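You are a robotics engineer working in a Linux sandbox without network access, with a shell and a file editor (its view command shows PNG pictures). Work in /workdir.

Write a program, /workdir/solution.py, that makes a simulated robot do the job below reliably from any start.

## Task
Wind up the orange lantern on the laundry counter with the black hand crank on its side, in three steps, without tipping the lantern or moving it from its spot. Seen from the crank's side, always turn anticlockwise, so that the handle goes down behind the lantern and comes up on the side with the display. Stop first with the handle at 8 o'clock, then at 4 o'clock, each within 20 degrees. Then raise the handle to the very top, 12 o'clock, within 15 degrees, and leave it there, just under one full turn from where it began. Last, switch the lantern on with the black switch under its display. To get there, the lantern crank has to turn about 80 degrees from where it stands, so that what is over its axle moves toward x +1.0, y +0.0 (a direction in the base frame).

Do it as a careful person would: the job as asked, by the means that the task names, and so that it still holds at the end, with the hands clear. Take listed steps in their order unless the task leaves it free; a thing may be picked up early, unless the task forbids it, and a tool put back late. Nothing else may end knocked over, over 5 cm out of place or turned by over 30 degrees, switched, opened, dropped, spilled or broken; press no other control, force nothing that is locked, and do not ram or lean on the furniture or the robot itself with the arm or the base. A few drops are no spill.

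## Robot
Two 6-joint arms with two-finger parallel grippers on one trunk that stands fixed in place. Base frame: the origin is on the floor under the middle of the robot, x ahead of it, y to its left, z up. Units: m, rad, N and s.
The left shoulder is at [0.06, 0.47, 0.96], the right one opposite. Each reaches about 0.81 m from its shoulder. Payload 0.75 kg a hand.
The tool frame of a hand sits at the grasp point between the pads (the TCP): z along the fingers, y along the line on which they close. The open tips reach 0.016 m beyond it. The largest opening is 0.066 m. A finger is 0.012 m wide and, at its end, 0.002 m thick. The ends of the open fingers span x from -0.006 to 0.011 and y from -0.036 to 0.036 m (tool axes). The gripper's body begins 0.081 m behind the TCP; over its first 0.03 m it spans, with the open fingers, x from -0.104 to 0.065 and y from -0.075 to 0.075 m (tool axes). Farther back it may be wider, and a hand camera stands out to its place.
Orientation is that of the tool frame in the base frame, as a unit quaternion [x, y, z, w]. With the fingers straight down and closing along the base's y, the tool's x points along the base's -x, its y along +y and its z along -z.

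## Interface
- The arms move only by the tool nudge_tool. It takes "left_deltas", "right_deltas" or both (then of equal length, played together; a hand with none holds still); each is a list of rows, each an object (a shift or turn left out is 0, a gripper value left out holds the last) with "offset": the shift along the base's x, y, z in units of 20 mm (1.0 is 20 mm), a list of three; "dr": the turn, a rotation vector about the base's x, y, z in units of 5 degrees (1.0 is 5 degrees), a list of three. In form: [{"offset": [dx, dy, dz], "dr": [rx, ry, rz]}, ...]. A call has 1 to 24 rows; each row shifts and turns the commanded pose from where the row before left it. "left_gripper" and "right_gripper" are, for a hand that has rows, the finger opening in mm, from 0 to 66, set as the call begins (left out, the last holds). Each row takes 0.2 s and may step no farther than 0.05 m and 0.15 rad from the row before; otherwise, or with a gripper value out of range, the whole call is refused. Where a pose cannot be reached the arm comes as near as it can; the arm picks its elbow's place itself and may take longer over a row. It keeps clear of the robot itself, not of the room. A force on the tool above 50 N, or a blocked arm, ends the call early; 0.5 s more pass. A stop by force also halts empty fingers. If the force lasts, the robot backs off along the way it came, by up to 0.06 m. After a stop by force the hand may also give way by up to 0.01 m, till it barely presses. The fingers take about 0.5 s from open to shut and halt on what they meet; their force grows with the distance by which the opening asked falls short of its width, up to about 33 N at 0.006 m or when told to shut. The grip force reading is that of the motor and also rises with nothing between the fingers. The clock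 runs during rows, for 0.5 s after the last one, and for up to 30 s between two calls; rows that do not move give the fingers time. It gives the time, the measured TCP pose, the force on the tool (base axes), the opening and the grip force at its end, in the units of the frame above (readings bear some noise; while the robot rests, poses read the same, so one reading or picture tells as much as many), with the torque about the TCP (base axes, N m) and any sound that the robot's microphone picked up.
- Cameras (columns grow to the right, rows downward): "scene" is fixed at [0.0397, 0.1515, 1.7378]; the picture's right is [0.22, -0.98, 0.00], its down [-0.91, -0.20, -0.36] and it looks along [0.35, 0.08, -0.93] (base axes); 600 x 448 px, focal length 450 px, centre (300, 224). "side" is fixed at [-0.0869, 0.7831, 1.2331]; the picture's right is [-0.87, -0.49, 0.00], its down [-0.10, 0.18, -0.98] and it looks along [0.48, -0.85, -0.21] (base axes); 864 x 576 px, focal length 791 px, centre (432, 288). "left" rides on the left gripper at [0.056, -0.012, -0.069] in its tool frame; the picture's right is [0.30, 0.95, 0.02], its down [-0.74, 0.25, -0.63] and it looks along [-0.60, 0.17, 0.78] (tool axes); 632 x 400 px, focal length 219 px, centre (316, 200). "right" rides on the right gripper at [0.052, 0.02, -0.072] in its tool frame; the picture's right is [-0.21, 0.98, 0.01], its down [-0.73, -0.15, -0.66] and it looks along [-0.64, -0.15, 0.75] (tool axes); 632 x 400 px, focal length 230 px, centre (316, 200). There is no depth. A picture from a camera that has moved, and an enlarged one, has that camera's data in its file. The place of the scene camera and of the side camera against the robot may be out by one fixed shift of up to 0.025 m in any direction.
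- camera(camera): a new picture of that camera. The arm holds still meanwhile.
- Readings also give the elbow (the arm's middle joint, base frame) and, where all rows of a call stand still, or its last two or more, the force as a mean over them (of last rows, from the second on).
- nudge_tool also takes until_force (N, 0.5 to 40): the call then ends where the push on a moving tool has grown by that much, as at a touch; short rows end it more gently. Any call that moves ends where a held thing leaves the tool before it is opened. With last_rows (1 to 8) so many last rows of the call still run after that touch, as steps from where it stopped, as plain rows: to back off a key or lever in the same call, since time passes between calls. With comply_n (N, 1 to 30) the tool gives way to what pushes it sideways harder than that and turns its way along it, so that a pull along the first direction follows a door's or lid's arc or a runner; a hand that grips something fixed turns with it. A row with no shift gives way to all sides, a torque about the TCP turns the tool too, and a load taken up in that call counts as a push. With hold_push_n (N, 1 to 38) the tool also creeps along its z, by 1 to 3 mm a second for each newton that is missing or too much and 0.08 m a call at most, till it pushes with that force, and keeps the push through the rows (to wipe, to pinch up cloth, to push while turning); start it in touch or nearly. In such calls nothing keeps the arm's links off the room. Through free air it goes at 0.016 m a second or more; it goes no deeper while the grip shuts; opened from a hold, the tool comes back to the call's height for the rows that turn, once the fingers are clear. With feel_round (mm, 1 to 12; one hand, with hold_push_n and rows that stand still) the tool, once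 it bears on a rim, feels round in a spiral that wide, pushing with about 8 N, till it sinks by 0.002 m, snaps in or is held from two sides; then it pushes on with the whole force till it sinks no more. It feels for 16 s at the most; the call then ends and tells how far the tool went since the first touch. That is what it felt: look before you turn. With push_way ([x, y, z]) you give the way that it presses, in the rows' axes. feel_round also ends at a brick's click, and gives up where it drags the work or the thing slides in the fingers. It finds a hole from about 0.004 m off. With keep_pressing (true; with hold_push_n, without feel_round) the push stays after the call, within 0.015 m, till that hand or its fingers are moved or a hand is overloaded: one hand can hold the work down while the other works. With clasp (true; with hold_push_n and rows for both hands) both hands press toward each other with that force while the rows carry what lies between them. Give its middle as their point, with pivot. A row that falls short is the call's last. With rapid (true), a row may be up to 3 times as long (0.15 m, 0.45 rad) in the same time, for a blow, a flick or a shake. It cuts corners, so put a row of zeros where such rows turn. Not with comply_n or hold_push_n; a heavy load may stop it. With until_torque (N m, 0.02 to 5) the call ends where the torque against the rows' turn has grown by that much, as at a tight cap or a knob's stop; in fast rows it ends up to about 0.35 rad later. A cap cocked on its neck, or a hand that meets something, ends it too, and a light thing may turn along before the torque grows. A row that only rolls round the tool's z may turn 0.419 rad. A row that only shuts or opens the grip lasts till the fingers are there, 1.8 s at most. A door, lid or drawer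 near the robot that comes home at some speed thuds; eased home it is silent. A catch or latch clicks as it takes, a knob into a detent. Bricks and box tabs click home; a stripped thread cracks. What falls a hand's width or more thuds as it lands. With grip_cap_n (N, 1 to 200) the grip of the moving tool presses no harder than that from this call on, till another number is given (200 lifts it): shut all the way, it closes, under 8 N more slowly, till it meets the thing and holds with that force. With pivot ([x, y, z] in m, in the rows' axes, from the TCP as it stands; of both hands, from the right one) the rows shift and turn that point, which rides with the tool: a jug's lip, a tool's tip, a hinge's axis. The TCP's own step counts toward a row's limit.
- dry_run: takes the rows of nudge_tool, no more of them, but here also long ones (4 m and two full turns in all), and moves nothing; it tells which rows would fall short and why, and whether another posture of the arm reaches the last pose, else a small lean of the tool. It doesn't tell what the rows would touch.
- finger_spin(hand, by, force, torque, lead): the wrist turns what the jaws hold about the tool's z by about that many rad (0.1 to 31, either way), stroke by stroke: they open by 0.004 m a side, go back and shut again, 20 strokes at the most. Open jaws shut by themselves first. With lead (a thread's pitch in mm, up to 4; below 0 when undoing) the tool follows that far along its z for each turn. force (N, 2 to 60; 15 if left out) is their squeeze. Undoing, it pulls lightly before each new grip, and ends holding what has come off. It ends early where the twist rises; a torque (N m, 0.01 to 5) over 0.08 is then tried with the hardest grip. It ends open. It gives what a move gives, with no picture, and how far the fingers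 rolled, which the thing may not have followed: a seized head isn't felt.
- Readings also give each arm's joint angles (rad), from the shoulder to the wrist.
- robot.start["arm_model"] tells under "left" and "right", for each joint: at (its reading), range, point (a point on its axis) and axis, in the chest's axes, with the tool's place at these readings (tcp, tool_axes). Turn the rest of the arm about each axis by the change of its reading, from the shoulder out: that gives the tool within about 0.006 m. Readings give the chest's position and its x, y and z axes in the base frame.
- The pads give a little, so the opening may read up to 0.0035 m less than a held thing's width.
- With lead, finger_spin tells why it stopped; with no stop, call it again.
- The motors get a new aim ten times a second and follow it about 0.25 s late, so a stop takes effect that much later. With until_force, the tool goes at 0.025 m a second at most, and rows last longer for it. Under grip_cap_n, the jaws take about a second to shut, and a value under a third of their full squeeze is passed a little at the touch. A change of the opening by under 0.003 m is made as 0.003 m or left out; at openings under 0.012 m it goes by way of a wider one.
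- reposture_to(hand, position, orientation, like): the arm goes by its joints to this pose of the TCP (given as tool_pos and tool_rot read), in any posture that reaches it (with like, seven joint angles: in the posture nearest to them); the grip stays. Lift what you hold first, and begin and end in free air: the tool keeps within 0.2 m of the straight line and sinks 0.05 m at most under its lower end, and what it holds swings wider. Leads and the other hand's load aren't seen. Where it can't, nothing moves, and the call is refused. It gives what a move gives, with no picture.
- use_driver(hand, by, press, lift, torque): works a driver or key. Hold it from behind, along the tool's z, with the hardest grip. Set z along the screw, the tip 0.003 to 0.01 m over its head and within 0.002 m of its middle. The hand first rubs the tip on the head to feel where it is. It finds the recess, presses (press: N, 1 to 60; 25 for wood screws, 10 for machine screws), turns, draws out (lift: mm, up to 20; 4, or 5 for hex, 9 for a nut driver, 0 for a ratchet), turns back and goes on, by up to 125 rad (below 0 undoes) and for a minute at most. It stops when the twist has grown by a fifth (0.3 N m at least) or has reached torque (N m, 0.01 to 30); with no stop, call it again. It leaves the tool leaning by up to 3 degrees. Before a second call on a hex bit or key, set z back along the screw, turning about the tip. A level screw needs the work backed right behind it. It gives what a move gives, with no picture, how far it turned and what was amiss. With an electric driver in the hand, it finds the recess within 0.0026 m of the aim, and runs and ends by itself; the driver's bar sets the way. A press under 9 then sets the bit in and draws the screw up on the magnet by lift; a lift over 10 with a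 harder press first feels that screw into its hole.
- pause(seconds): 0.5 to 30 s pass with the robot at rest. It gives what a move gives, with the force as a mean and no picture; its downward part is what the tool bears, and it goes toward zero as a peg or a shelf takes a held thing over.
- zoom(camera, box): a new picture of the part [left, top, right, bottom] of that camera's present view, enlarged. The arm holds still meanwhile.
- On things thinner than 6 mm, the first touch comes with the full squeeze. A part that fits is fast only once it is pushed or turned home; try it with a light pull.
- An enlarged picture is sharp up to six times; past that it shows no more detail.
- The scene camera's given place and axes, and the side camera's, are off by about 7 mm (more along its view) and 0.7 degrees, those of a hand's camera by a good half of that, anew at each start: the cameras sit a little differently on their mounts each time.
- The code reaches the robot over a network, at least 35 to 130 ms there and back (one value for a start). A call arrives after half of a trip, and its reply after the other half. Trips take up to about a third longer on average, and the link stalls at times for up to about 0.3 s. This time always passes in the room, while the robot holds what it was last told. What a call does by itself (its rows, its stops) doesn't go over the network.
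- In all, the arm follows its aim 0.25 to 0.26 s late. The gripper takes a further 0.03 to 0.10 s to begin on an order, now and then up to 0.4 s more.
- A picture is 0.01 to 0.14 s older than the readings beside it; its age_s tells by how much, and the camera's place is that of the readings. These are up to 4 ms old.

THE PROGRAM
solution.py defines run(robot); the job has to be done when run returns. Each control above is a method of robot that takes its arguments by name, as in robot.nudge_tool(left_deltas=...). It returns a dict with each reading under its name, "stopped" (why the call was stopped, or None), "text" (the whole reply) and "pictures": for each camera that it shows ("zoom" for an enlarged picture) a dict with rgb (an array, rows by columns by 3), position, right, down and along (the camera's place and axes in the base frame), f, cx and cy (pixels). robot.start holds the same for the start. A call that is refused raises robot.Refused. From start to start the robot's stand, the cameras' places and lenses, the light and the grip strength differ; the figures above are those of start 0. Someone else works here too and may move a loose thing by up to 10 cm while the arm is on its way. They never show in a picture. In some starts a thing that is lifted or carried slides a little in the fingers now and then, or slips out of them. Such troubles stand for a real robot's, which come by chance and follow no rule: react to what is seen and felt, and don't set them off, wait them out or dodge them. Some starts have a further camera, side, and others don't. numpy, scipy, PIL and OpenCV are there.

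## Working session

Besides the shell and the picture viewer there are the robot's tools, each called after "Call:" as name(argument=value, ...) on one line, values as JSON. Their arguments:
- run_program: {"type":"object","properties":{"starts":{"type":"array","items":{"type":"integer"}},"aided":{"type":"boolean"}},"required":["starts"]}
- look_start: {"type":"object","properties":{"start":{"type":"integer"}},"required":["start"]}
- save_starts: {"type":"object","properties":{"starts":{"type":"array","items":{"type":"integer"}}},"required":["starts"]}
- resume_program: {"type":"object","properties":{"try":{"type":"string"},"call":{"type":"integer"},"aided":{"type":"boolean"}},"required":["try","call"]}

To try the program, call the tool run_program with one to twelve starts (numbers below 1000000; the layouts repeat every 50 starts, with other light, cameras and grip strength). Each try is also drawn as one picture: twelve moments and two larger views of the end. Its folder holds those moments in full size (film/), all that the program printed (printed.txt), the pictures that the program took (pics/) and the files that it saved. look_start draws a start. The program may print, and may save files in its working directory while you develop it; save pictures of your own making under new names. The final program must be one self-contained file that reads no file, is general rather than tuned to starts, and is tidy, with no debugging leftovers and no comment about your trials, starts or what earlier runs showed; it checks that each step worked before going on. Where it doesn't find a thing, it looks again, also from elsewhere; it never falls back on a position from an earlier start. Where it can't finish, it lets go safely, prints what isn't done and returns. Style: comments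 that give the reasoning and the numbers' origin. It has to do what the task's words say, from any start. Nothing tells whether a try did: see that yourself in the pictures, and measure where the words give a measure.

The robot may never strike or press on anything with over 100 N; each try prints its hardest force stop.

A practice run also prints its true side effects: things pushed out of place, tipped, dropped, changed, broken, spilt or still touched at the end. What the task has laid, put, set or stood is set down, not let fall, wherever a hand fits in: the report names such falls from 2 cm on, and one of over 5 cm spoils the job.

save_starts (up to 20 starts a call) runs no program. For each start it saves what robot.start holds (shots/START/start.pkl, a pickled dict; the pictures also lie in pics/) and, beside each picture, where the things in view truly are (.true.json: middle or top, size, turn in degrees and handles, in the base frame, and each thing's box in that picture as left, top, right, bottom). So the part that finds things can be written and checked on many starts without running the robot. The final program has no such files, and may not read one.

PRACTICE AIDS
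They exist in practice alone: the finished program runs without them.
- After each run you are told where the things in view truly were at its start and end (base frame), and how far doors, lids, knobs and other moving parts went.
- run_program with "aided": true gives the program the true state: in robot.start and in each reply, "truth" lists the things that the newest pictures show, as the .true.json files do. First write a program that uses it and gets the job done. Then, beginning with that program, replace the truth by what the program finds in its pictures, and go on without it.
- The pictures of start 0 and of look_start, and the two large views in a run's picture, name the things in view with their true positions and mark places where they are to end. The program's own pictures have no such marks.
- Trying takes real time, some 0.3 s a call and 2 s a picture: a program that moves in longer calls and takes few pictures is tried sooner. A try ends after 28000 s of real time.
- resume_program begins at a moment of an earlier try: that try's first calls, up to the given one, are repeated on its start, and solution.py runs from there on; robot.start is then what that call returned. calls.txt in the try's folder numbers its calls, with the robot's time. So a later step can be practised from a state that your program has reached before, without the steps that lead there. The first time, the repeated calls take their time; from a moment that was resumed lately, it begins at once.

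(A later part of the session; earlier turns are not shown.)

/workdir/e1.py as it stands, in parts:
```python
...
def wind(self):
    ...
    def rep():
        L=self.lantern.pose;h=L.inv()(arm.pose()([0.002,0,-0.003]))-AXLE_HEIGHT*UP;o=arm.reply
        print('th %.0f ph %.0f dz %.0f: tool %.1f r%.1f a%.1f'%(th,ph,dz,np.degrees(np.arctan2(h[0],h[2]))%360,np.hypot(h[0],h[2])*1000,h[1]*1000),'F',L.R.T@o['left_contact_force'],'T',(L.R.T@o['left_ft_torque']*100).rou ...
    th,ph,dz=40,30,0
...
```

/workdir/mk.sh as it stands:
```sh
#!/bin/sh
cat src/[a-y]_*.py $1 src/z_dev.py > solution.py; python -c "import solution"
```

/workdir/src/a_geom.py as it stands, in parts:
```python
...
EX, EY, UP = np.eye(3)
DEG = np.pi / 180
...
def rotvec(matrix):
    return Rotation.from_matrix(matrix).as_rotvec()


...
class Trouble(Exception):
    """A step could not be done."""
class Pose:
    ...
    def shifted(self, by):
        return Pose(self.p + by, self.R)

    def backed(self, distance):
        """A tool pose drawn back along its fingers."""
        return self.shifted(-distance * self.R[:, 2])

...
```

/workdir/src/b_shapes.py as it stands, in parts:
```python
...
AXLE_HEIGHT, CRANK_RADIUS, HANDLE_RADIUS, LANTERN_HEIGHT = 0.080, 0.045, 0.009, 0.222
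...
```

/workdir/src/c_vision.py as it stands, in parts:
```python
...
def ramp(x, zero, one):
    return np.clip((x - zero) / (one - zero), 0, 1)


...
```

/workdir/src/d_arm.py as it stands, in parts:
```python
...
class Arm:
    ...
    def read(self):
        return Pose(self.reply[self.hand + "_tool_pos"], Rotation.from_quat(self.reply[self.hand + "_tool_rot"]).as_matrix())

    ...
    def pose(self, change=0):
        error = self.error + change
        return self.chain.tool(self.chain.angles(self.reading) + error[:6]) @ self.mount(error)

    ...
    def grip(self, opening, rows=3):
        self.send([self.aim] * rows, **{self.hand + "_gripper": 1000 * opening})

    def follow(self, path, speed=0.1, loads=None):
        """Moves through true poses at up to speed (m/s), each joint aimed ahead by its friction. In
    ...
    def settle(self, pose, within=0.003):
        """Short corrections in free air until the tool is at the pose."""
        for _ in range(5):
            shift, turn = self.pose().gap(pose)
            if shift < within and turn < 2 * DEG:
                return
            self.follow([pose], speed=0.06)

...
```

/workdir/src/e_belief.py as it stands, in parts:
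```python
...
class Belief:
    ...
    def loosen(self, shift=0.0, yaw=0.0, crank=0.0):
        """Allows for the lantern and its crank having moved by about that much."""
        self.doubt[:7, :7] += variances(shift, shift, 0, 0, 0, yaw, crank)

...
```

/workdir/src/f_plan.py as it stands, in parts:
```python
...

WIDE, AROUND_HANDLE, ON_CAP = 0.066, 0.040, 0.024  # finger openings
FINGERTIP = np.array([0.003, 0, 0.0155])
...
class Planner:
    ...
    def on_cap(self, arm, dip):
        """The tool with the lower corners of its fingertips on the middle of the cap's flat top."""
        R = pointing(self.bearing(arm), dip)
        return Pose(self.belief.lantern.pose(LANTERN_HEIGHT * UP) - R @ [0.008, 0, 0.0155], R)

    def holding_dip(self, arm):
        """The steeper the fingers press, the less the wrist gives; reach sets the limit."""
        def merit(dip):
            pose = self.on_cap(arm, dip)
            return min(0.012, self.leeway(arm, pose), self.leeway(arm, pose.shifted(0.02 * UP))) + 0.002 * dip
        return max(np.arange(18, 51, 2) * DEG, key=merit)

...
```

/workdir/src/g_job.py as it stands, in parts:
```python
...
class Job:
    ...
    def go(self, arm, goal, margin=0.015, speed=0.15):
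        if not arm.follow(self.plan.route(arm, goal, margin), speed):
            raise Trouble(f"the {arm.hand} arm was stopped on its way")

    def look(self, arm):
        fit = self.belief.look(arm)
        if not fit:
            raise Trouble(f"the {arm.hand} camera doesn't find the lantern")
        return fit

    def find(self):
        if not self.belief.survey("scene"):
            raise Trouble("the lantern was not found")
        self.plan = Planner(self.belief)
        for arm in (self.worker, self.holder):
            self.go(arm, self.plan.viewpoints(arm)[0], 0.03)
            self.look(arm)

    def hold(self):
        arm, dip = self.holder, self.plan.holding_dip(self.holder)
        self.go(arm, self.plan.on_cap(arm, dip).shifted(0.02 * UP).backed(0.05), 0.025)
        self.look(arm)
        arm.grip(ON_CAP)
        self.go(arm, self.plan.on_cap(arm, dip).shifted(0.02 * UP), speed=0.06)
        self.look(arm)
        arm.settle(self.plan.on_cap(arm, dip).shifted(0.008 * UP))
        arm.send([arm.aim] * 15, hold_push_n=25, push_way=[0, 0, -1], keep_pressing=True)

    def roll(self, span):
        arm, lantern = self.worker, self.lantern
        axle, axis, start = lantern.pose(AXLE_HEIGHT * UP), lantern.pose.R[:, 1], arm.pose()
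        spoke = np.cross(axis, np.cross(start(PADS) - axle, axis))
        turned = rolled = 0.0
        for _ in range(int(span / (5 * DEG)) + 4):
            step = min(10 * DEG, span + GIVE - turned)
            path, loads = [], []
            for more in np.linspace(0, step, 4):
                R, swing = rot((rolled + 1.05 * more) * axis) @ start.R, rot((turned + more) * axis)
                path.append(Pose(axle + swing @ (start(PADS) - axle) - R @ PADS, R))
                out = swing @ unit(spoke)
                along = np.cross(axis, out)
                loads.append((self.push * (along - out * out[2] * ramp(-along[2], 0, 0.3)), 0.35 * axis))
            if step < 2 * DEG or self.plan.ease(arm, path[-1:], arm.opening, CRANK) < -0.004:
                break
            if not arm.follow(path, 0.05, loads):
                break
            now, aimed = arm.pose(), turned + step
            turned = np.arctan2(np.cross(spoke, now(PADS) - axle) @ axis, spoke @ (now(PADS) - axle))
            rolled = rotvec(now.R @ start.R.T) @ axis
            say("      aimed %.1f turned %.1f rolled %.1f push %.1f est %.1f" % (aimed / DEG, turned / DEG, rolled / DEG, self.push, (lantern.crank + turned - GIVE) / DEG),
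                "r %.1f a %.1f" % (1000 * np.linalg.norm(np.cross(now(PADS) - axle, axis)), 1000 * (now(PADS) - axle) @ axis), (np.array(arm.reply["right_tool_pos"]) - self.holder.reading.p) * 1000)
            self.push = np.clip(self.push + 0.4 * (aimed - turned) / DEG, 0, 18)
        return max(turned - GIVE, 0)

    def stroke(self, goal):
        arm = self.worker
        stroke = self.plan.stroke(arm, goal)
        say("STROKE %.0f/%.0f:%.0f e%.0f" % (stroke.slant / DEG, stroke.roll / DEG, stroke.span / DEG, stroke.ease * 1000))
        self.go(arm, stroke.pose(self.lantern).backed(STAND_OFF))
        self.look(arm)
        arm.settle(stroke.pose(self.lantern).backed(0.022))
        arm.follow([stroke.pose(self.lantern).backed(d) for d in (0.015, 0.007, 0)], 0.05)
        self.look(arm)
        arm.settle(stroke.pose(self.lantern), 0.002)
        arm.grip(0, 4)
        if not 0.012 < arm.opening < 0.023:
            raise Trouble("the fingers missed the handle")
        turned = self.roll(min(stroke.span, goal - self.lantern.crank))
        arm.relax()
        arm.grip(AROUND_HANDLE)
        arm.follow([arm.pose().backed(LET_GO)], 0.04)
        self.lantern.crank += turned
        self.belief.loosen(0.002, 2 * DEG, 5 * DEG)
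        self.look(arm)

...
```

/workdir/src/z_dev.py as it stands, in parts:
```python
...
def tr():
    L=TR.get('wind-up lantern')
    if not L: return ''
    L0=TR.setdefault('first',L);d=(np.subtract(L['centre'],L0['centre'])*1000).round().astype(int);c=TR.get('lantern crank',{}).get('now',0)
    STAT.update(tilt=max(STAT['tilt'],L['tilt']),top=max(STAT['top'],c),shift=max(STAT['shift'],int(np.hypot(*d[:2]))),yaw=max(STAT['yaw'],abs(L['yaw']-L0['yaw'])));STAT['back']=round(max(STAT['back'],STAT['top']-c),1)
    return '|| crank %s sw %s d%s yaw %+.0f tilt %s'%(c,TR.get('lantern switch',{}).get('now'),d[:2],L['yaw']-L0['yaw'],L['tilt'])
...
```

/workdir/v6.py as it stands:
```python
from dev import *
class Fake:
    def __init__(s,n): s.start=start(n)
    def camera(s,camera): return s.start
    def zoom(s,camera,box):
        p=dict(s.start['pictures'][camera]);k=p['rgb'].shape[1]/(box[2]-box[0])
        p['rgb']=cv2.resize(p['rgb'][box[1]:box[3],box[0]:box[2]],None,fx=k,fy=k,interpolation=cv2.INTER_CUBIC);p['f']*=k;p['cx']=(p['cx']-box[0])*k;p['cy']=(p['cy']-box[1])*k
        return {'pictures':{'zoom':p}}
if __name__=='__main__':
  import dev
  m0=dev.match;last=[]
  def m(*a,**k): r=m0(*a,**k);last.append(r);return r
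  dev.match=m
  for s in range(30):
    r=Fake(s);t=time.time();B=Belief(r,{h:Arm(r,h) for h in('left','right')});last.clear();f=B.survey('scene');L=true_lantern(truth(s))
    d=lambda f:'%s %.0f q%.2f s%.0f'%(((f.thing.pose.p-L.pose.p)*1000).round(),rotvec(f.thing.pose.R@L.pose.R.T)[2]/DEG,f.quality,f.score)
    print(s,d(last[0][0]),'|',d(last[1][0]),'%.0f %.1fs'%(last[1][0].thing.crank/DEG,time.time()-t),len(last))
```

```bash
cd /workdir && sed 's/sw -10.0 //' runs/014_start3/trace.txt | sed -n '15,200p' | cut -c1-150
```

```text
STROKE 38/38:80 e10
 35.7 l 26  err [-5.2 -0.2 -2.7] [ 1.2  1.2 -1. ] F [ 2 -1  6] w 0.04 || crank 40.0 d[0 0] yaw +0 tilt 0
   pic 6 q0.65 n448 [-1.3 -2.7  0.9] [-0.1  0.4 -0.7 -0.4] crank 39.6 sup 0.62 95 || crank 40.0 d[0 0] yaw +0 tilt 0
 37.7 l 3  err [5.6 3.8 4. ] [-0.4 -0.9  0.8] F [-11   7   1] w 0.04 || crank 40.0 d[0 0] yaw +0 tilt 0
 38.9 l 3  err [-0.3  0.9 -2.9] [0.1 0.1 0.2] F [3 0 5] w 0.04 || crank 40.0 d[0 0] yaw +0 tilt 0
 39.9 l 2  err [ 0.1  0.5 -1.8] [ 0.4  0.4 -0. ] F [-13   6  -1] w 0.04 || crank 40.0 d[0 0] yaw +0 tilt 0
 41.3 l 4  err [-1.8 -0.7  1.4] [-0.3  0.1 -0.2] F [-13   8   2] w 0.04 || crank 40.0 d[0 0] yaw +0 tilt 0
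   pic 7 q0.66 n478 [ 0.3 -0.2 -0. ] [ 0.   0.1 -0.4 -0. ] crank 39.6 sup 0.61 104 || crank 40.0 d[0 0] yaw +0 tilt 0
 43.0 l 2  err [-0.3 -1.2 -0.1] [-0.1  0.1  0.1] F [-15   6  -1] w 0.04 || crank 40.0 d[0 0] yaw +0 tilt 0
 44.6 l 4 {'left_gripper': 0} err [ 0.  -1.2  0.1] [ 0.  -0.   0.3] F [-13   6  -1] w 0.0164 || crank 40.0 d[0 0] yaw +0 tilt 0
 46.0 l 4  err [ 0.5 -0.7  2. ] [-0.7 -0.3  0.1] F [-18   9  10] w 0.016 || crank 45.3 d[ 1 -1] yaw -1 tilt 0
      aimed 10.0 turned 8.6 rolled 10.2 push 7.0 est 44.7 r 46.8 a 74.1 [ 0.8  0.1 -0.5]
 47.3 l 3  err [ 1.4 -0.7  1.7] [-1.2 -0.2  0.4] F [-17  10  10] w 0.016 || crank 54.8 d[ 1 -1] yaw -1 tilt 0
      aimed 18.6 turned 17.8 rolled 20.5 push 7.6 est 54.0 r 47.2 a 74.1 [ 0.8  0.1 -0.5]
 48.5 l 3  err [ 3.  -1.1  1.2] [-1.6  0.1  0.2] F [-18   9   9] w 0.016 || crank 65.1 d[ 2 -1] yaw -1 tilt 0
      aimed 27.8 turned 28.0 rolled 31.0 push 7.9 est 64.1 r 48.3 a 73.7 [ 0.8  0.1 -0.5]
 50.0 l 3  err [ 3.3 -1.   1.6] [-1.8 -0.2  0.8] F [-17   9   9] w 0.016 || crank 74.7 d[ 2 -1] yaw -1 tilt 0
      aimed 38.0 turned 37.1 rolled 41.3 push 7.8 est 73.2 r 48.6 a 73.9 [ 0.8  0.1 -0.5]
 51.1 l 3  err [ 3.7 -1.   1.8] [-2.2  0.2  1. ] F [-18  11  11] w 0.0159 || crank 82.9 d[ 2 -1] yaw -1 tilt 0
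      aimed 47.1 turned 45.4 rolled 51.9 push 8.2 est 81.5 r 48.8 a 73.8 [ 0.8  0.1 -0.5]
 52.5 l 3  err [ 4.2 -1.5  2.3] [-2.5 -0.   1.4] F [-20  10  12] w 0.0155 || crank 89.6 d[ 2 -1] yaw -2 tilt 0
      aimed 55.4 turned 52.6 rolled 62.3 push 8.8 est 88.7 r 49.1 a 73.3 [ 0.8  0.1 -0.5]
 53.7 l 3  err [ 4.4 -1.4  0.8] [-2.6  0.4  1.3] F [-21  10  13] w 0.0155 || crank 98.7 d[ 2 -1] yaw -2 tilt 0
      aimed 62.6 turned 60.8 rolled 73.2 push 10.0 est 96.9 r 49.2 a 73.5 [ 0.8  0.  -0.5]
 54.9 l 3  err [ 3.9 -1.4 -0.6] [-2.4  0.8  1.8] F [-21  11  15] w 0.0153 || crank 108.5 d[ 2 -1] yaw -2 tilt 0
      aimed 70.8 turned 70.1 rolled 84.5 push 10.7 est 106.2 r 48.9 a 73.4 [ 0.8  0.  -0.5]
 56.1 l 3  err [ 4.5 -1.4  0.7] [-2.8  0.7  2.6] F [-21  11  17] w 0.015 || crank 115.1 d[ 2 -1] yaw -2 tilt 0
      aimed 80.1 turned 77.0 rolled 95.6 push 11.0 est 113.1 r 48.7 a 73.5 [ 0.8  0.  -0.5]
 57.5 l 4  err [ 6.1 -3.8  0.4] [-4.9  0.9  3.7] F [16  0  2] w 0.015 || crank 115.1 d[ 3 -2] yaw -3 tilt 0
 59.1 l 3 {'left_gripper': 40.0} err [ 7.4 -4.1 -0.5] [-5.   0.4  4.1] F [14 -2  0] w 0.0396 || crank 115.1 d[ 2 -3] yaw -3 tilt 0
 60.3 l 3  err [ 1.3 -5.5  2. ] [-2.1 -0.7  1.3] F [2 0 4] w 0.0399 || crank 115.1 d[ 2 -3] yaw -3 tilt 0
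   pic 8 q0.71 n422 [ 3.2 -1.   0.1] [ 0.1  0.  -3.2  2.3] crank 115.4 sup 0.57 120 || crank 115.1 d[ 2 -3] yaw -3 tilt 0
STROKE 38/26:42 e10
 71.0 l 21  err [-5.1  1.5 -6.3] [ 0.2  1.8 -1.5] F [19 -4 -3] w 0.0399 || crank 115.1 d[ 2 -3] yaw -3 tilt 0
   pic 9 q0.69 n386 [ 0.6 -1.6 -0.3] [ 0.  -0.   0.  -0.2] crank 115.2 sup 0.56 96 || crank 115.1 d[ 2 -3] yaw -3 tilt 0
 72.9 l 3  err [ 5.5 -2.9  3.1] [-0.1 -0.6 -0.3] F [-16   7   1] w 0.0399 || crank 115.1 d[ 2 -3] yaw -3 tilt 0
 74.1 l 3  err [ 2.4 -1.3  0.5] [ 0.1 -0.3  0.1] F [17 -6 -5] w 0.0399 || crank 115.1 d[ 2 -3] yaw -3 tilt 0
 76.1 l 7  err [1.1 0.2 0.3] [ 0.  -0.3 -0. ] F [-15   8   2] w 0.0399 || crank 115.1 d[ 2 -3] yaw -3 tilt 0
   pic 10 q0.74 n353 [ 0.3 -0.3  0.1] [ 0.1  0.1 -0.2  0.1] crank 115.3 sup 0.51 101 || crank 115.1 d[ 2 -3] yaw -3 tilt 0
 78.4 l 4 {'left_gripper': 0} err [ 1.2 -0.5  0.1] [-0.1 -0.3  0.2] F [-12   7   2] w 0.0163 || crank 115.1 d[ 3 -3] yaw -3 tilt 0
 80.2 l 6  err [1.2 0.2 0.8] [-1.4  0.4  1.2] F [-17   5  18] w 0.0164 || crank 123.6 d[ 3 -3] yaw -3 tilt 0
      aimed 10.0 turned 8.5 rolled 10.8 push 12.2 est 120.3 r 46.5 a 76.2 [ 0.7 -0.1 -0.5]
 81.4 l 3  err [2.7 0.4 1.8] [-1.8  0.8  1.9] F [-17   8  19] w 0.0159 || crank 128.9 d[ 3 -3] yaw -3 tilt 0
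      aimed 18.5 turned 14.9 rolled 22.0 push 12.8 est 126.7 r 46.8 a 76.5 [ 0.7 -0.1 -0.5]
 82.6 l 3  err [4.2 0.5 1.8] [-2.2  0.9  2.4] F [-16   8  22] w 0.0153 || crank 132.4 d[ 3 -3] yaw -3 tilt 0
      aimed 24.9 turned 19.9 rolled 33.3 push 14.2 est 131.7 r 47.5 a 76.7 [ 0.7 -0.1 -0.5]
 83.8 l 3  err [3.7 0.5 0.6] [-2.3  1.   2.6] F [-18  10  24] w 0.015 || crank 137.8 d[ 3 -3] yaw -3 tilt 0
      aimed 29.9 turned 26.2 rolled 44.7 push 16.2 est 138.0 r 47.7 a 76.7 [ 0.7 -0.2 -0.5]
 85.0 l 3  err [3.9 0.3 0.4] [-2.1  0.9  2.6] F [-17  11  28] w 0.0146 || crank 142.6 d[ 3 -3] yaw -3 tilt 0
      aimed 36.2 turned 32.1 rolled 55.9 push 17.7 est 144.0 r 47.7 a 76.5 [ 0.7 -0.2 -0.5]
 86.2 l 3  err [4.1 0.5 0.2] [-2.2  1.2  2.8] F [-17  10  28] w 0.014 || crank 146.8 d[ 3 -3] yaw -3 tilt 0
      aimed 42.1 turned 37.8 rolled 67.4 push 18.0 est 149.6 r 47.6 a 76.6 [ 0.7 -0.2 -0.5]
 87.6 l 4  err [ 4.1 -0.5 -0.1] [-3.9  1.4  4. ] F [20  0  2] w 0.014 || crank 146.8 d[ 3 -3] yaw -3 tilt 0
 89.0 l 3 {'left_gripper': 40.0} err [ 5.8 -1.7 -1.1] [-3.7  1.1  4.5] F [12 -2 -1] w 0.04 || crank 146.8 d[ 3 -3] yaw -3 tilt 0
 90.2 l 3  err [ 2.7 -3.4 -3.8] [-1.1 -0.1  1.6] F [ 6 -1  0] w 0.04 || crank 146.8 d[ 3 -3] yaw -3 tilt 0
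   pic 11 q0.70 n276 [ 1.  -0.2  0.2] [-0.2  0.1 -0.4 -2.8] crank 146.8 sup 0.56 59 || crank 146.8 d[ 3 -3] yaw -3 tilt 0
STROKE 38/34:47 e5
 97.9 l 21  err [-9.1  1.5 -2. ] [ 0.6  1.4 -1.6] F [16 -4 -5] w 0.04 || crank 146.8 d[ 3 -3] yaw -3 tilt 0
   pic 12 q0.65 n313 [ 0.2 -0.8 -0. ] [ 0.1 -0.1 -0.1 -0. ] crank 146.8 sup 0.60 107 || crank 146.8 d[ 3 -3] yaw -3 tilt 0
 99.8 l 3  err [ 1.7 -1.4  7.9] [-0.4 -0.8 -0.1] F [-12   8   3] w 0.04 || crank 146.8 d[ 3 -3] yaw -3 tilt 0
101.0 l 3  err [ 0.1 -0.4 -1.5] [ 0.1 -0.3  0.1] F [ 3 -3  5] w 0.04 || crank 146.8 d[ 3 -3] yaw -3 tilt 0
102.6 l 5  err [0.5 1.6 0.7] [-0.   0.1  0.1] F [-14   8   3] w 0.04 || crank 146.8 d[ 3 -3] yaw -3 tilt 0
   pic 13 q0.68 n274 [-0.1  0.2  0.2] [-0.1  0.1 -0.2  0.2] crank 147.0 sup 0.54 128 || crank 146.8 d[ 3 -3] yaw -3 tilt 0
104.8 l 4 {'left_gripper': 0} err [1.  0.9 0.7] [ 0.4  0.1 -0.1] F [-15   9   2] w 0.0164 || crank 146.8 d[ 3 -3] yaw -4 tilt 0
107.1 l 8  err [2.4 0.2 0.3] [-1.4  0.5  1.1] F [-14   6  28] w 0.0163 || crank 154.3 d[ 3 -3] yaw -4 tilt 0
      aimed 10.0 turned 7.2 rolled 10.9 push 18.0 est 150.8 r 45.7 a 77.4 [ 0.6 -0.3 -0.5]
108.3 l 3  err [ 4.2  0.4 -0.3] [-2.   1.6  1.8] F [-11   4  25] w 0.0161 || crank 159.2 d[ 3 -3] yaw -4 tilt 0
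      aimed 17.2 turned 12.6 rolled 22.9 push 18.0 est 156.1 r 46.7 a 77.7 [ 0.6 -0.3 -0.5]
109.5 l 3  err [ 5.2  0.1 -1.1] [-2.3  1.4  2.3] F [-6  4 18] w 0.0153 || crank 160.7 d[ 3 -3] yaw -3 tilt 0
      aimed 22.6 turned 16.9 rolled 34.6 push 18.0 est 160.5 r 47.4 a 77.4 [ 0.6 -0.3 -0.4]
110.7 l 3  err [ 4.3 -0.5 -2.5] [-2.1  1.4  2.3] F [-7  4 12] w 0.0146 || crank 161.6 d[ 1 -4] yaw -2 tilt 0
      aimed 26.9 turned 22.4 rolled 46.4 push 18.0 est 165.9 r 48.2 a 76.8 [ 0.5 -0.4 -0.4]
112.0 l 3  err [ 1.8 -1.2 -3.4] [-1.7  1.4  1.7] F [-12   6   5] w 0.014 || crank 161.8 d[-2 -4] yaw +0 tilt 0
      aimed 32.4 turned 30.5 rolled 58.2 push 18.0 est 174.0 r 48.5 a 75.9 [ 0.4 -0.4 -0.3]
113.2 l 3  err [ 0.4 -1.8 -4.4] [-1.5  0.5  1.2] F [-16   6   0] w 0.014 || crank 161.9 d[-5 -5] yaw +2 tilt 0
      aimed 40.5 turned 39.4 rolled 69.1 push 18.0 est 182.9 r 49.3 a 75.2 [ 0.  -0.6 -0.2]
114.6 l 4  err [ 1.7 -3.9 -4.5] [-3.1  0.7  2.3] F [13  0  0] w 0.0137 || crank 161.9 d[-4 -6] yaw +1 tilt 0
116.0 l 3 {'left_gripper': 40.0} err [ 2.3 -5.2 -4.6] [-3.3  0.4  2.3] F [ 0  2 -1] w 0.0396 || crank 161.9 d[-4 -6] yaw +1 tilt 0
117.4 l 4  err [ 4.6 -4.4  0.2] [-2.1 -0.4  1.8] F [-4  0 -8] w 0.0396 || crank 161.9 d[-4 -6] yaw +1 tilt 0
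   pic 14 q0.52 n277 [-7.4 -3.4  0.2] [-0.1 -0.2  2.8 -0.3] crank 182.6 sup 0.00 61 || crank 161.9 d[-4 -6] yaw +1 tilt 0
STROKE 38/14:57 e7
123.2 l 15  err [-6.8  0.1  1.1] [ 0.1  0.8 -1.8] F [17 -6 -5] w 0.0399 || crank 161.9 d[-7 -5] yaw +5 tilt 0
   pic 15 q0.40 n343 [-4.7  0.2  0.8] [ 0.  -0.2  0.7 -6.6] crank 176.0 sup 0.08 99 || crank 161.9 d[-7 -5] yaw +5 tilt 0
125.3 l 4  err [-1.8 -0.2 -1.1] [ 0.2 -0.2 -0.1] F [2 0 5] w 0.0396 || crank 161.9 d[-7 -5] yaw +5 tilt 0
126.9 l 5  err [2.  0.1 0.8] [ 0.1 -0.2  0.3] F [-14   8   3] w 0.0396 || crank 161.9 d[-7 -5] yaw +5 tilt 0
   pic 16 q0.47 n269 [-2.   0.5  0.4] [ 0.7 -0.2  1.3 -6.6] crank 169.4 sup 0.30 131 || crank 161.9 d[-7 -5] yaw +5 tilt 0
128.7 l 3  err [ 0.5 -0.8  1.2] [-0.2 -0.1 -0.4] F [14 -4 -6] w 0.0396 || crank 161.9 d[-7 -5] yaw +5 tilt 0
130.3 l 4 {'left_gripper': 0} err [ 0.8 -0.8  1.7] [-0.3 -0.3 -0.1] F [16 -7  0] w 0.0166 || crank 161.9 d[-8 -5] yaw +6 tilt 0
132.3 l 7  err [ 2.2  0.5 -1.4] [-0.5  0.4  0.8] F [-8  4  5] w 0.0168 || crank 166.0 d[-9 -5] yaw +7 tilt 0
      aimed 10.0 turned 7.3 rolled 10.9 push 18.0 est 173.2 r 45.1 a 75.7 [ 1.1 -2.2 -0.5]
133.6 l 3  err [ 1.7  1.6 -3.2] [-0.3  0.6  1.5] F [-10   5   0] w 0.0164 || crank 166.9 d[-12  -4] yaw +8 tilt 0
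      aimed 17.3 turned 14.9 rolled 22.0 push 18.0 est 180.8 r 46.6 a 76.8 [-1.2 -0.6 -0.6]
134.9 l 3  err [ 3.1  2.3 -5.9] [-0.1  0.3  1.8] F [-10   5   0] w 0.0159 || crank 168.7 d[-13  -3] yaw +9 tilt 0
      aimed 24.9 turned 19.9 rolled 32.8 push 18.0 est 185.9 r 48.8 a 77.4 [-2.6  0.1 -0.7]
136.1 l 3  err [ 3.4  2.6 -8.1] [0.4 0.4 1.8] F [-15   7  -3] w 0.0153 || crank 170.0 d[-14  -3] yaw +9 tilt 0
      aimed 29.9 turned 23.5 rolled 43.7 push 18.0 est 189.5 r 50.6 a 77.7 [-2.9  0.3 -0.5]
137.3 l 3  err [ 2.3  2.6 -9.7] [0.8 0.6 2.1] F [-13   6  -2] w 0.0148 || crank 170.1 d[-14  -3] yaw +9 tilt 0
      aimed 33.5 turned 27.3 rolled 54.8 push 18.0 est 193.2 r 52.1 a 77.8 [-3.   0.2 -0.4]
138.7 l 4  err [  3.8   0.9 -10.5] [0.1 0.9 3.2] F [12  0  3] w 0.0147 || crank 170.1 d[-13  -4] yaw +10 tilt 0
140.1 l 3 {'left_gripper': 40.0} err [  5.4   0.7 -11.1] [0.2 0.6 3.7] F [ 3  0 -2] w 0.0396 || crank 170.1 d[-13  -4] yaw +10 tilt 0
141.5 l 4  err [ 5.4 -2.7 -0.2] [-0.7 -0.9  1.7] F [ 5 -1 -8] w 0.0396 || crank 170.1 d[-13  -4] yaw +10 tilt 0
   pic 17 q0.48 n286 [-9.  -0.1 -1.4] [  0.1   0.2   1.3 -11.9] crank 181.3 sup 0.39 67 || crank 170.1 d[-13  -4] yaw +10 tilt 0
STROKE 38/14:59 e7
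147.3 l 16  err [-6.  -0.4  1.5] [-0.   1.3 -1.3] F [15 -5 -4] w 0.0396 || crank 170.1 d[-13  -4] yaw +10 tilt 0
   pic 18 q0.62 n338 [-0.6 -1.   1.5] [ 0.  -0.3  4.9 -8.2] crank 173.1 sup 0.49 96 || crank 170.1 d[-13  -4] yaw +10 tilt 0
149.0 l 2  err [-1.   1.4 -1.2] [ 0.3 -0.5 -0.2] F [16 -7 -4] w 0.0396 || crank 170.1 d[-13  -4] yaw +10 tilt 0
150.6 l 5  err [ 2.3 -1.7  3.6] [-0.  -0.2  0.3] F [-11   9   2] w 0.0396 || crank 170.1 d[-13  -4] yaw +10 tilt 0
   pic 19 q0.62 n297 [-0.4  0.5  0.5] [-0.2 -0.   0.9 -1.4] crank 171.7 sup 0.55 134 || crank 170.1 d[-13  -4] yaw +10 tilt 0
152.2 l 2  err [-1.8 -0.4 -1.8] [ 0.  -0.  -0.3] F [ 4 -1  5] w 0.0396 || crank 170.1 d[-13  -4] yaw +10 tilt 0
153.4 l 2  err [-1.3 -0.4 -1.6] [ 0.   0.2 -0.1] F [-8  5  2] w 0.0396 || crank 170.1 d[-13  -4] yaw +10 tilt 0
154.4 l 2  err [-0.1 -0.4 -0.9] [-0.1  0.1  0. ] F [-13   6   1] w 0.0396 || crank 170.1 d[-13  -4] yaw +10 tilt 0
156.0 l 4 {'left_gripper': 0} err [ 0.2 -0.2 -0.7] [ 0.  -0.1  0. ] F [-11   4   2] w 0.0163 || crank 170.1 d[-13  -4] yaw +10 tilt 0
157.6 l 5  err [-0.5  0.8 -1.2] [-0.3  0.7  1.1] F [-5  2  1] w 0.0156 || crank 170.4 d[-16  -4] yaw +14 tilt 0
      aimed 10.0 turned 10.5 rolled 11.3 push 18.0 est 178.7 r 46.9 a 76.7 [-5.1  1.3 -0.5]
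158.8 l 3  err [-0.3  0.6 -3.2] [-0.1  0.8  1. ] F [-8  2  0] w 0.0155 || crank 178.5 d[-17  -4] yaw +15 tilt 0
      aimed 20.5 turned 20.1 rolled 22.5 push 17.8 est 188.2 r 48.9 a 76.4 [-5.4  1.5 -0.4]
160.0 l 3  err [-1.8  0.8 -4. ] [0.3 0.4 0.7] F [-11   3  -2] w 0.0155 || crank 188.2 d[-17  -3] yaw +15 tilt 1
      aimed 30.1 turned 30.3 rolled 33.4 push 18.0 est 198.4 r 50.0 a 76.9 [-5.   1.4  0. ]
161.2 l 3  err [-4.4  0.9 -4.3] [ 0.5 -0.   0.5] F [-16   5 -12] w 0.0155 || crank 197.5 d[-18  -3] yaw +15 tilt 2
      aimed 40.3 turned 41.8 rolled 43.8 push 17.9 est 210.0 r 51.6 a 77.3 [-0.1 -2.1  0.2]
162.4 l 3  err [-3.5  0.  -4. ] [ 0.8 -0.2  0.5] F [-17   5 -13] w 0.0155 || crank 206.4 d[-16  -4] yaw +14 tilt 3
      aimed 51.8 turned 51.6 rolled 54.0 push 17.3 est 219.8 r 50.9 a 76.4 [ 1.8 -3.8  1.6]
163.7 l 3  err [-4.  -1.  -3.7] [ 0.9 -0.4  0.7] F [-19   5 -13] w 0.0155 || crank 215.5 d[-15  -5] yaw +14 tilt 4
      aimed 61.6 turned 61.2 rolled 63.9 push 17.3 est 229.3 r 51.2 a 75.4 [ 3.2 -4.6  2.5]
165.1 l 4  err [-3.4 -0.7 -9. ] [ 1.2 -1.8  1. ] F [ 6  0 -5] w 0.0153 || crank 215.6 d[-17  -3] yaw +14 tilt 2
167.0 l 3 {'left_gripper': 40.0} err [-3.6 -0.4 -9.7] [ 1.3 -1.9  0.9] F [-3  0  0] w 0.0404 || crank 215.6 d[-19  -2] yaw +13 tilt 0
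168.2 l 3  err [ 5.7 -1.8 -0.2] [-0.6 -0.5  1.7] F [10 -4 -7] w 0.0404 || crank 215.6 d[-19  -2] yaw +13 tilt 0
   pic 20 q0.64 n281 [-7.   2.6 -0.8] [  0.    0.2   3.9 -13.4] crank 215.9 sup 0.47 122 || crank 215.6 d[-19  -2] yaw +13 tilt 0
STROKE 38/-18:24 e10
172.9 l 10  err [-1.6  1.8  0.2] [-0.2  0.  -0.9] F [15 -4 -6] w 0.0404 || crank 215.6 d[-19  -2] yaw +13 tilt 0
   pic 21 q0.68 n348 [-0.4 -0.6  0.6] [ 0.2  0.2  0.2 -0.2] crank 215.7 sup 0.57 104 || crank 215.6 d[-19  -2] yaw +13 tilt 0
174.9 l 3  err [-0.7 -0.5  1.3] [-0.  -0.3  0. ] F [-12   7   2] w 0.0404 || crank 215.6 d[-19  -2] yaw +13 tilt 0
176.3 l 4  err [-1.   0.3 -0.1] [0.2 0.  0.1] F [-11   8   2] w 0.0404 || crank 215.6 d[-19  -2] yaw +13 tilt 0
   pic 22 q0.61 n327 [-0.9  0.8  0.2] [-0.1  0.   0.  -0.1] crank 215.6 sup 0.48 130 || crank 215.6 d[-19  -2] yaw +13 tilt 0
178.5 l 4 {'left_gripper': 0} err [-0.4 -0.3 -0. ] [0.3 0.1 0.2] F [-13   7   3] w 0.0163 || crank 215.6 d[-19  -2] yaw +14 tilt 0
179.9 l 4  err [-3.8 -0.5  0.3] [0.3 0.5 0.1] F [-14   4 -10] w 0.0163 || crank 225.3 d[-22  -1] yaw +14 tilt 0
      aimed 10.0 turned 13.5 rolled 11.0 push 17.5 est 225.6 r 48.0 a 76.0 [ 0.3 -3.1 -0.5]
181.1 l 3  err [-3.  -0.  -0.3] [1.  0.2 0.4] F [-15   5 -11] w 0.0163 || crank 234.9 d[-21  -2] yaw +15 tilt 1
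      aimed 23.5 turned 25.1 rolled 21.4 push 16.1 est 237.2 r 48.0 a 76.3 [ 0.7 -3.1  0.2]
182.3 l 3  err [-2.1  0.3 -1.4] [1.2 0.1 0.3] F [-16   4 -11] w 0.0163 || crank 237.1 d[-21  -2] yaw +15 tilt 2
      aimed 27.6 turned 27.3 rolled 23.8 push 15.5 est 239.4 r 47.7 a 76.4 [ 0.7 -3.   0.3]
183.7 l 4  err [-3.3  0.4 -4. ] [ 1.4 -0.6  0. ] F [ 4 -2 -4] w 0.0163 || crank 237.2 d[-23  -1] yaw +15 tilt 0
185.1 l 3 {'left_gripper': 40.0} err [-3.1  0.1 -3.8] [1.4 0.  0.4] F [ 0  0 -2] w 0.0402 || crank 237.2 d[-24  -1] yaw +15 tilt 0
186.5 l 4  err [4.6 0.3 2.5] [-0.1 -0.7  1. ] F [ 3 -3 -7] w 0.0402 || crank 237.2 d[-24  -1] yaw +15 tilt 0
   pic 23 q0.66 n311 [-5.1  1.8 -0. ] [ 0.  -0.   1.5 -2.3] crank 237.1 sup 0.56 114 || crank 237.2 d[-24  -1] yaw +15 tilt 0
STROKE 38/10:118 e10
196.5 l 14  err [-3.7 -0.6  1.8] [-0.2  0.3 -1.3] F [14 -6 -3] w 0.0402 || crank 237.2 d[-24  -1] yaw +15 tilt 0
   pic 24 q0.68 n350 [-1.1 -1.2  1.5] [ 0.2 -0.1 -0.2  0.4] crank 237.4 sup 0.52 61 || crank 237.2 d[-24  -1] yaw +15 tilt 0
198.3 l 3  err [ 1.2 -0.1  2.3] [-0.1 -0.2  0. ] F [-11  10   1] w 0.0402 || crank 237.2 d[-24  -1] yaw +15 tilt 0
199.7 l 4  err [-0.4  0.2 -1.8] [ 0.  -0.1  0.1] F [-10  10   3] w 0.0402 || crank 237.2 d[-24  -1] yaw +15 tilt 0
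   pic 25 q0.66 n369 [-0.7  0.5  0.1] [ 0.   0.  -0.  -0.2] crank 237.2 sup 0.42 72 || crank 237.2 d[-24  -1] yaw +15 tilt 0
202.0 l 4 {'left_gripper': 0} err [-0.  -0.5 -0.8] [ 0.3 -0.1  0. ] F [-11  10   1] w 0.0159 || crank 237.2 d[-24   0] yaw +15 tilt 0
203.6 l 5  err [-1.5 -0.2  2.1] [-0.4  0.2  0.7] F [-16   7 -13] w 0.0159 || crank 244.7 d[-24  -1] yaw +16 tilt 2
      aimed 10.0 turned 13.1 rolled 10.8 push 15.6 est 246.8 r 46.2 a 75.6 [ 0.6 -2.8  0.5]
204.8 l 3  err [-0.3 -0.   1.5] [0.2 0.1 0.7] F [-15   6 -15] w 0.0159 || crank 254.7 d[-22  -1] yaw +15 tilt 3
      aimed 23.1 turned 25.0 rolled 21.3 push 14.3 est 258.7 r 45.6 a 75.5 [ 1.4 -3.5  1.2]
206.1 l 3  err [-0.2 -0.5  0.5] [ 0.4 -0.2  1.2] F [-18   6 -14] w 0.0159 || crank 264.2 d[-21  -1] yaw +15 tilt 3
      aimed 35.0 turned 35.6 rolled 31.5 push 13.6 est 269.3 r 46.0 a 74.9 [ 2.  -4.   1.8]
207.3 l 3  err [ 0.3  0.5 -0.1] [ 0.6 -0.6  0.8] F [-20   7 -12] w 0.0159 || crank 273.5 d[-20  -1] yaw +15 tilt 4
      aimed 45.6 turned 45.6 rolled 41.2 push 13.3 est 279.3 r 45.2 a 75.8 [ 2.3 -4.2  2. ]
208.5 l 3  err [-0.3  0.3 -0.3] [ 0.9 -0.9  0.7] F [-22   8  -9] w 0.0159 || crank 282.7 d[-20   0] yaw +14 tilt 4
      aimed 55.6 turned 55.2 rolled 50.6 push 13.4 est 288.9 r 45.7 a 75.7 [ 2.5 -4.4  2.1]
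209.7 l 3  err [-0.1 -0.1 -0.5] [ 1.2 -1.1  0.9] F [-23  10  -7] w 0.0159 || crank 291.4 d[-19   0] yaw +14 tilt 4
      aimed 65.2 turned 64.6 rolled 59.8 push 13.5 est 298.3 r 45.5 a 75.3 [ 2.8 -4.4  1.9]
210.9 l 3  err [ 0.8 -0.7 -0.8] [ 1.2 -1.1  0.9] F [-23   8  -7] w 0.0159 || crank 300.3 d[-17  -1] yaw +14 tilt 4
      aimed 74.6 turned 74.3 rolled 68.9 push 13.8 est 308.0 r 44.7 a 74.5 [ 2.9 -4.5  2. ]
212.1 l 3  err [ 1.9 -1.  -2.6] [ 1.7 -0.9  1.1] F [-23   9  -5] w 0.0157 || crank 306.8 d[-14  -2] yaw +13 tilt 4
      aimed 84.3 turned 83.8 rolled 78.1 push 13.9 est 317.4 r 42.7 a 73.9 [ 2.9 -4.5  2. ]
213.4 l 3  err [ 3.4 -1.6 -5.3] [2.2 0.1 2. ] F [-22   8  -5] w 0.0153 || crank 312.6 d[-11  -3] yaw +11 tilt 2
      aimed 93.8 turned 93.4 rolled 88.2 push 14.1 est 327.1 r 39.7 a 73.0 [ 2.5 -4.7  1.1]
214.7 l 3  err [ 4.  -0.6 -8.1] [2.2 0.3 1.9] F [-22   8  -2] w 0.0151 || crank 316.8 d[-7 -2] yaw +8 tilt 2
      aimed 103.4 turned 104.3 rolled 98.3 push 14.3 est 338.0 r 36.9 a 73.8 [ 2.5 -5.   0.6]
215.9 l 3  err [ 3.5 -1.8 -9.4] [2.9 1.  1.8] F [-22   8   0] w 0.0148 || crank 322.3 d[-4 -3] yaw +6 tilt 0
      aimed 114.3 turned 116.3 rolled 109.1 push 13.9 est 350.0 r 36.1 a 72.7 [ 3.1 -5.4 -0.5]
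217.1 l 3  err [ 2.6 -2.5 -9.7] [2.6 1.3 1.8] F [-22   8   3] w 0.0143 || crank 322.4 d[-1 -4] yaw +4 tilt 0
      aimed 121.3 turned 123.5 rolled 114.9 push 13.1 est 357.2 r 36.0 a 72.3 [ 4.6 -6.5 -0.7]
218.5 l 4  err [ 3.2 -3.1 -9.5] [2.8 1.6 2.7] F [10  5  4] w 0.0143 || crank 322.4 d[-1 -4] yaw +4 tilt 0
220.7 l 3 {'left_gripper': 40.0} err [ 3.1 -3.  -9.4] [2.8 1.6 2.7] F [0 0 0] w 0.0403 || crank 322.4 d[-1 -4] yaw +4 tilt 0
221.9 l 3  err [ 2.3 -5.4 -3.6] [1.3 0.5 1.3] F [ 6 -1  3] w 0.0403 || crank 322.4 d[-1 -4] yaw +4 tilt 0
   pic 26 q0.39 n372 [21.3  0.7 -1.9] [ 0.5  0.2 -0.4 -0.2] crank 356.9 sup 0.01 85 || crank 322.4 d[-1 -4] yaw +4 tilt 0
```

```bash
cd /workdir && grep -rhoE ".{0,200}now the measured.{0,100}" runs/*/printed.txt runs/*/trace.txt runs/*/calls.txt 2>/dev/null | sort | uniq -c | sort -rn | head -5; head -20 runs/014_start3/calls.txt | cut -c1-200; sed -n 1,14p runs/014_start3/trace.txt | cut -c1-170
cat > e2.py <<'E'

def hold(self):
    arm, dip = self.holder, self.plan.holding_dip(self.holder)
    self.go(arm, self.plan.on_cap(arm, dip).shifted(0.02 * UP).backed(0.05), 0.025)
    self.look(arm)
    self.go(arm, self.plan.on_cap(arm, dip).shifted(0.02 * UP), speed=0.06)
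    self.look(arm)
    arm.settle(self.plan.on_cap(arm, dip).shifted(0.004 * UP))
    g=self.plan.on_cap(arm, dip).shifted(-0.006*UP);print('dip',dip/DEG)
    for F in (5,15,25,32,38,43):
        ok=arm.follow([g.shifted(0.01*UP),g],0.04,[(-F*UP,np.zeros(3))]*2)
        print(F,ok,arm.reply['right_contact_force'],(arm.aim.p-arm.reading.p)*1000,(arm.pose().p-g.p)*1000,rotvec(arm.pose().R@g.R.T)/DEG,tr())
        if not ok: print(arm.reply['text'][:300],arm.reply['text'][-400:]);break
    self.belief.look(arm,learn=False);self.belief.look(self.worker,learn=False)
    print(self.robot.pause(seconds=5)['right_contact_force'])
    raise Trouble('x')
Job.hold=hold
E
./mk.sh e2.py
```

```text
      2 NOTE stopped in row 1 (left hand): the held thing left the tool; the commanded pose is now the measured one {'stopped in row 1 (left hand)': 'the held thing left the tool; the commanded pose is now the measured one'}
      1 STOP stopped in row 8 (left hand): the held thing left the tool; the commanded pose is now the measured one
      1 STOP stopped in row 22 (left hand): the arm was blocked; the commanded pose is now the measured one
      1 STOP stopped in row 2 (left hand): the arm was blocked (upper arm on something outside); the commanded pose is now the measured one
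1 0.3 s camera
2 0.8 s zoom
3 5.9 s nudge_tool
4 6.0 s camera
5 11.0 s nudge_tool
6 11.1 s camera
7 14.6 s nudge_tool
8 14.7 s camera
9 16.4 s nudge_tool
10 19.3 s nudge_tool
11 19.4 s camera
12 20.7 s nudge_tool
13 24.3 s nudge_tool
14 25.8 s nudge_tool
15 34.7 s nudge_tool
16 35.7 s nudge_tool
17 35.8 s camera
18 37.7 s nudge_tool
19 38.9 s nudge_tool
20 39.9 s nudge_tool
   pic 0 q0.79 n62 [ 8.  96.4  5.7] [-0.  -0.  -0.7  0. ] crank 40.0 sup 0.00 0 || crank 40.0 sw -10.0 d[0 0] yaw +0 tilt 0
   pic 1 q0.73 n511 [ 2.8 -0.  -4.6] [ 0.  -0.2  0.1  0.8] crank 40.8 sup 0.81 73 || crank 40.0 sw -10.0 d[0 0] yaw +0 tilt 0
  5.9 l 18  err [2.  4.1 2.2] [-0.6  0.1  0.4] F [14 -8  8] w 0.066 || crank 40.0 sw -10.0 d[0 0] yaw +0 tilt 0
   pic 2 q0.72 n337 [ -8.9 -16.4  -9.6] [ 1.4  0.2 -1.4 -0.9] crank 40.0 sup 0.76 59 || crank 40.0 sw -10.0 d[0 0] yaw +0 tilt 0
 11.0 r 17  err [-0.2  1.7 -3.6] [0.5 0.9 0.5] F [12 20  9] w 0.066 || crank 40.0 sw -10.0 d[0 0] yaw +0 tilt 0
   pic 3 q0.70 n345 [-1.5 -7.6 -6.5] [-2.4 -1.   1.9  0. ] crank 40.0 sup 0.00 0 || crank 40.0 sw -10.0 d[0 0] yaw +0 tilt 0
 14.6 r 10  err [-1.5  1.4  4.2] [ 0.1 -0.2  0.7] F [-16 -21 -12] w 0.066 || crank 40.0 sw -10.0 d[0 0] yaw +0 tilt 0
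   pic 4 q0.78 n86 [-0.6 -1.9  0.7] [ 0.   0.1 -0.2  0. ] crank 40.0 sup 0.00 0 || crank 40.0 sw -10.0 d[0 0] yaw +0 tilt 0
 16.4 r 3 {'right_gripper': 24.0} err [-1.8  1.3  1.1] [-0.  -0.4  0.6] F [-10 -13  -5] w 0.0244 || crank 40.0 sw -10.0 d[0 0] yaw +0 tilt 0
 19.3 r 11  err [-0.2 -0.3 -1.9] [-0.3 -0.3  0.4] F [-17 -23 -12] w 0.0244 || crank 40.0 sw -10.0 d[0 0] yaw +0 tilt 0
   pic 5 q0.78 n130 [-0.2  0.2  0.2] [-0.1  0.1  0.1 -0. ] crank 40.0 sup 0.00 0 || crank 40.0 sw -10.0 d[0 0] yaw +0 tilt 0
 20.7 r 2  err [1.  0.7 0.1] [0.2 0.  0. ] F [17 24 10] w 0.0244 || crank 40.0 sw -10.0 d[0 0] yaw +0 tilt 0
 24.3 r 15 {'hold_push_n': 25, 'push_way': [0, 0, -1], 'keep_pressing': True} err [-2.3 -4.7 -8.3] [ 5.9 -5.1  0.2] F [13 18 30] w 0.0244 || crank 40.0 sw -10.0 d[0 0] ya
 25.8 l 3 {'left_gripper': 40.0} err [4.7 5.7 6.1] [-2.3 -0.2  2.2] F [14 -9  8] w 0.04 || crank 40.0 sw -10.0 d[0 0] yaw +0 tilt 0
```

Call:
run_program(starts=[3], aided=true)

```text
start 3: the program ran to its end; ended at 34 s after 20 calls; force stops 0; side effects: lantern is still touched; picture: runs/015_start3/film.png
truly, at the start (base frame, m): lantern crank middle [0.478, 0.138, 0.984], turned to 40.0 degrees (shut 0.0, open 360.0); lantern switch middle [0.406, 0.079, 0.923], turned to -10.0 degrees (shut -10.0, open 10.0); wind-up lantern middle [0.455, 0.078, 0.989], turned -91.0 degrees; canvas shoe middle [0.448, -0.257, 0.915], turned 0.0 degrees; hand towel middle [0.49, 0.571, 0.939], its own corners [[0.32, 0.538, 0.822], [0.641, 0.568, 0.811], [0.652, 0.584, 0.843], [0.336, 0.586, 0.823]], 12% lying open; tea towel middle [0.63, 0.495, 1.192], its own corners [[0.487, 0.484, 1.089], [0.76, 0.486, 1.098], [0.768, 0.516, 1.09], [0.496, 0.504, 1.1]], 12% lying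 open; shoe dryer button middle [0.552, -0.289, 0.898], slid to -0.0 (shut 0.0, open 0.003)
truly, at the end (base frame, m): lantern crank middle [0.478, 0.138, 0.984], turned to 40.0 degrees (shut 0.0, open 360.0); lantern switch middle [0.406, 0.079, 0.923], turned to -10.0 degrees (shut -10.0, open 10.0); wind-up lantern middle [0.455, 0.078, 0.989], turned -91.0 degrees; tea towel middle [0.63, 0.495, 1.192], its own corners [[0.487, 0.484, 1.089], [0.76, 0.486, 1.098], [0.768, 0.516, 1.09], [0.496, 0.504, 1.1]], 12% lying open; canvas shoe middle [0.448, -0.257, 0.915], turned 0.0 degrees; hand towel middle [0.49, 0.571, 0.939], its own corners [[0.32, 0.538, 0.822], [0.641, 0.568, 0.811], [0.652, 0.584, 0.843], [0.336, 0.586, 0.823]], 12% lying open; shoe dryer middle [0.713, -0.17, 0.948], turned -87.0 degrees; shoe dryer button middle [0.552, -0.289, 0.898], slid to -0.0 (shut 0.0, open 0.003)
truly, parts that move: lantern crank turns from 0 (shut) to 360 (open) degrees: 40 at the start, 40 to 40 on the way, 40 at the end; lantern switch turns from -10 (shut) to 10 (open) degrees: -10 at the start, -10 to -10 on the way, -10 at the end; shoe dryer button slides from 0 (shut) to 3 (open) mm: -0 at the start, -0 to -0 on the way, -0 at the end
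dip 34.0
5 True [15.7, 22.1, 13.3] [-2.6 -1.9  4.3] [ 0.3 -1.1  0.9] [ 0.4 -0.4  0. ] || crank 40.0 sw -10.0 d[0 0] yaw +0 tilt 0
15 True [4.0, 5.4, 14.9] [ -0.1   0.9 -27.9] [-0.2 -1.2  0.9] [ 0.5 -0.5  0.1] || crank 40.0 sw -10.0 d[0 0] yaw +0 tilt 0
25 True [-7.7, -10.8, 17.5] [  1.1   2.4 -60.1] [-0.4 -1.4  0.9] [ 0.3 -0.5  0.1] || crank 40.0 sw -10.0 d[0 0] yaw +0 tilt 0
32 True [-2.3, -4.1, 30.1] [  1.5   2.6 -82.6] [-0.6 -1.4  0.9] [ 0.3 -0.4  0.1] || crank 40.0 sw -10.0 d[0 0] yaw +0 tilt 0
38 True [-1.6, -3.5, 36.9] [   1.2    2.5 -101.8] [-0.5 -1.6  0.9] [ 0.3 -0.4 -0.2] || crank 40.0 sw -10.0 d[0 0] yaw +0 tilt 0
43 True [-15.1, -22.9, 32.0] [   0.8    1.9 -117.7] [-0.5 -1.6  0.9] [ 0.3 -0.3 -0.3] || crank 40.0 sw -10.0 d[0 0] yaw +0 tilt 0
[-15.9, -24.3, 30.6]
Not done: x
{'tilt': 0, 'back': 0, 'top': 40.0, 'shift': 0, 'yaw': 0, 't': 34.4} || crank 40.0 sw -10.0 d[0 0] yaw +0 tilt 0
```

```bash
cd /workdir && python - <<'E'
s=open('src/g_job.py').read()
a=s.index('        arm.grip(ON_CAP)');b=s.index('    def roll(')
s=s[:a]+'''        self.go(arm, self.plan.on_cap(arm, dip).shifted(0.02 * UP).backed(0.01), speed=0.06)
        self.look(arm)
        seat = self.plan.on_cap(arm, dip)
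        arm.settle(seat.shifted(0.008 * UP))
        for force in (5, 20, 32, 40):
            arm.follow([seat.shifted(0.01 * UP), seat], 0.05, [(-force * UP, np.zeros(3))] * 2)

'''+s[b:]
s=s.replace("(along - out * out[2] * ramp(-along[2], 0, 0.3))","(along - out * max(out[2], 0) * ramp(-along[2], 0, 0.3))")
s=s.replace("self.belief.loosen(0.002, 2 * DEG, 5 * DEG)","self.belief.loosen(0.004, 3 * DEG, 10 * DEG)")
open('src/g_job.py','w').write(s)
s=open('src/f_plan.py').read()
s=s.replace('''the lower corners of its fingertips on the middle of the cap's flat top."""''','''the lower corners of its open fingertips astride the cap, which is 6 mm lower there."""''').replace("pose(LANTERN_HEIGHT * UP) - R @ [0.008","pose((LANTERN_HEIGHT - 0.006) * UP) - R @ [0.008")
s=s.replace("WIDE, AROUND_HANDLE, ON_CAP = 0.066, 0.040, 0.024","WIDE, AROUND_HANDLE = 0.066, 0.040")
open('src/f_plan.py','w').write(s)
E
sed -i "s/r.start\['right_opening'\]=0.024;\?//" p1.py p2.py
cat > t.sh <<'E'
#!/bin/sh
# compact stroke trace
python - "$@" <<'P'
import sys,re,glob
L=open(glob.glob(f'runs/{sys.argv[1]}/trace.txt')[0]).read().split('\n')
for i,l in enumerate(L):
    if l.startswith(('STROKE','NOTE','#')): print(l[:200])
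    elif 'aimed' in l:
        p=L[i-1];print(re.sub(' +',' ',l.replace('aimed ','').replace('turned','t').replace('rolled','ro').replace('push','P')+' '+p[p.find('F ['):].replace('sw -10.0 ','').replace('crank','c')))
P
E
chmod +x t.sh; ./mk.sh
```

```text
(no output)
```

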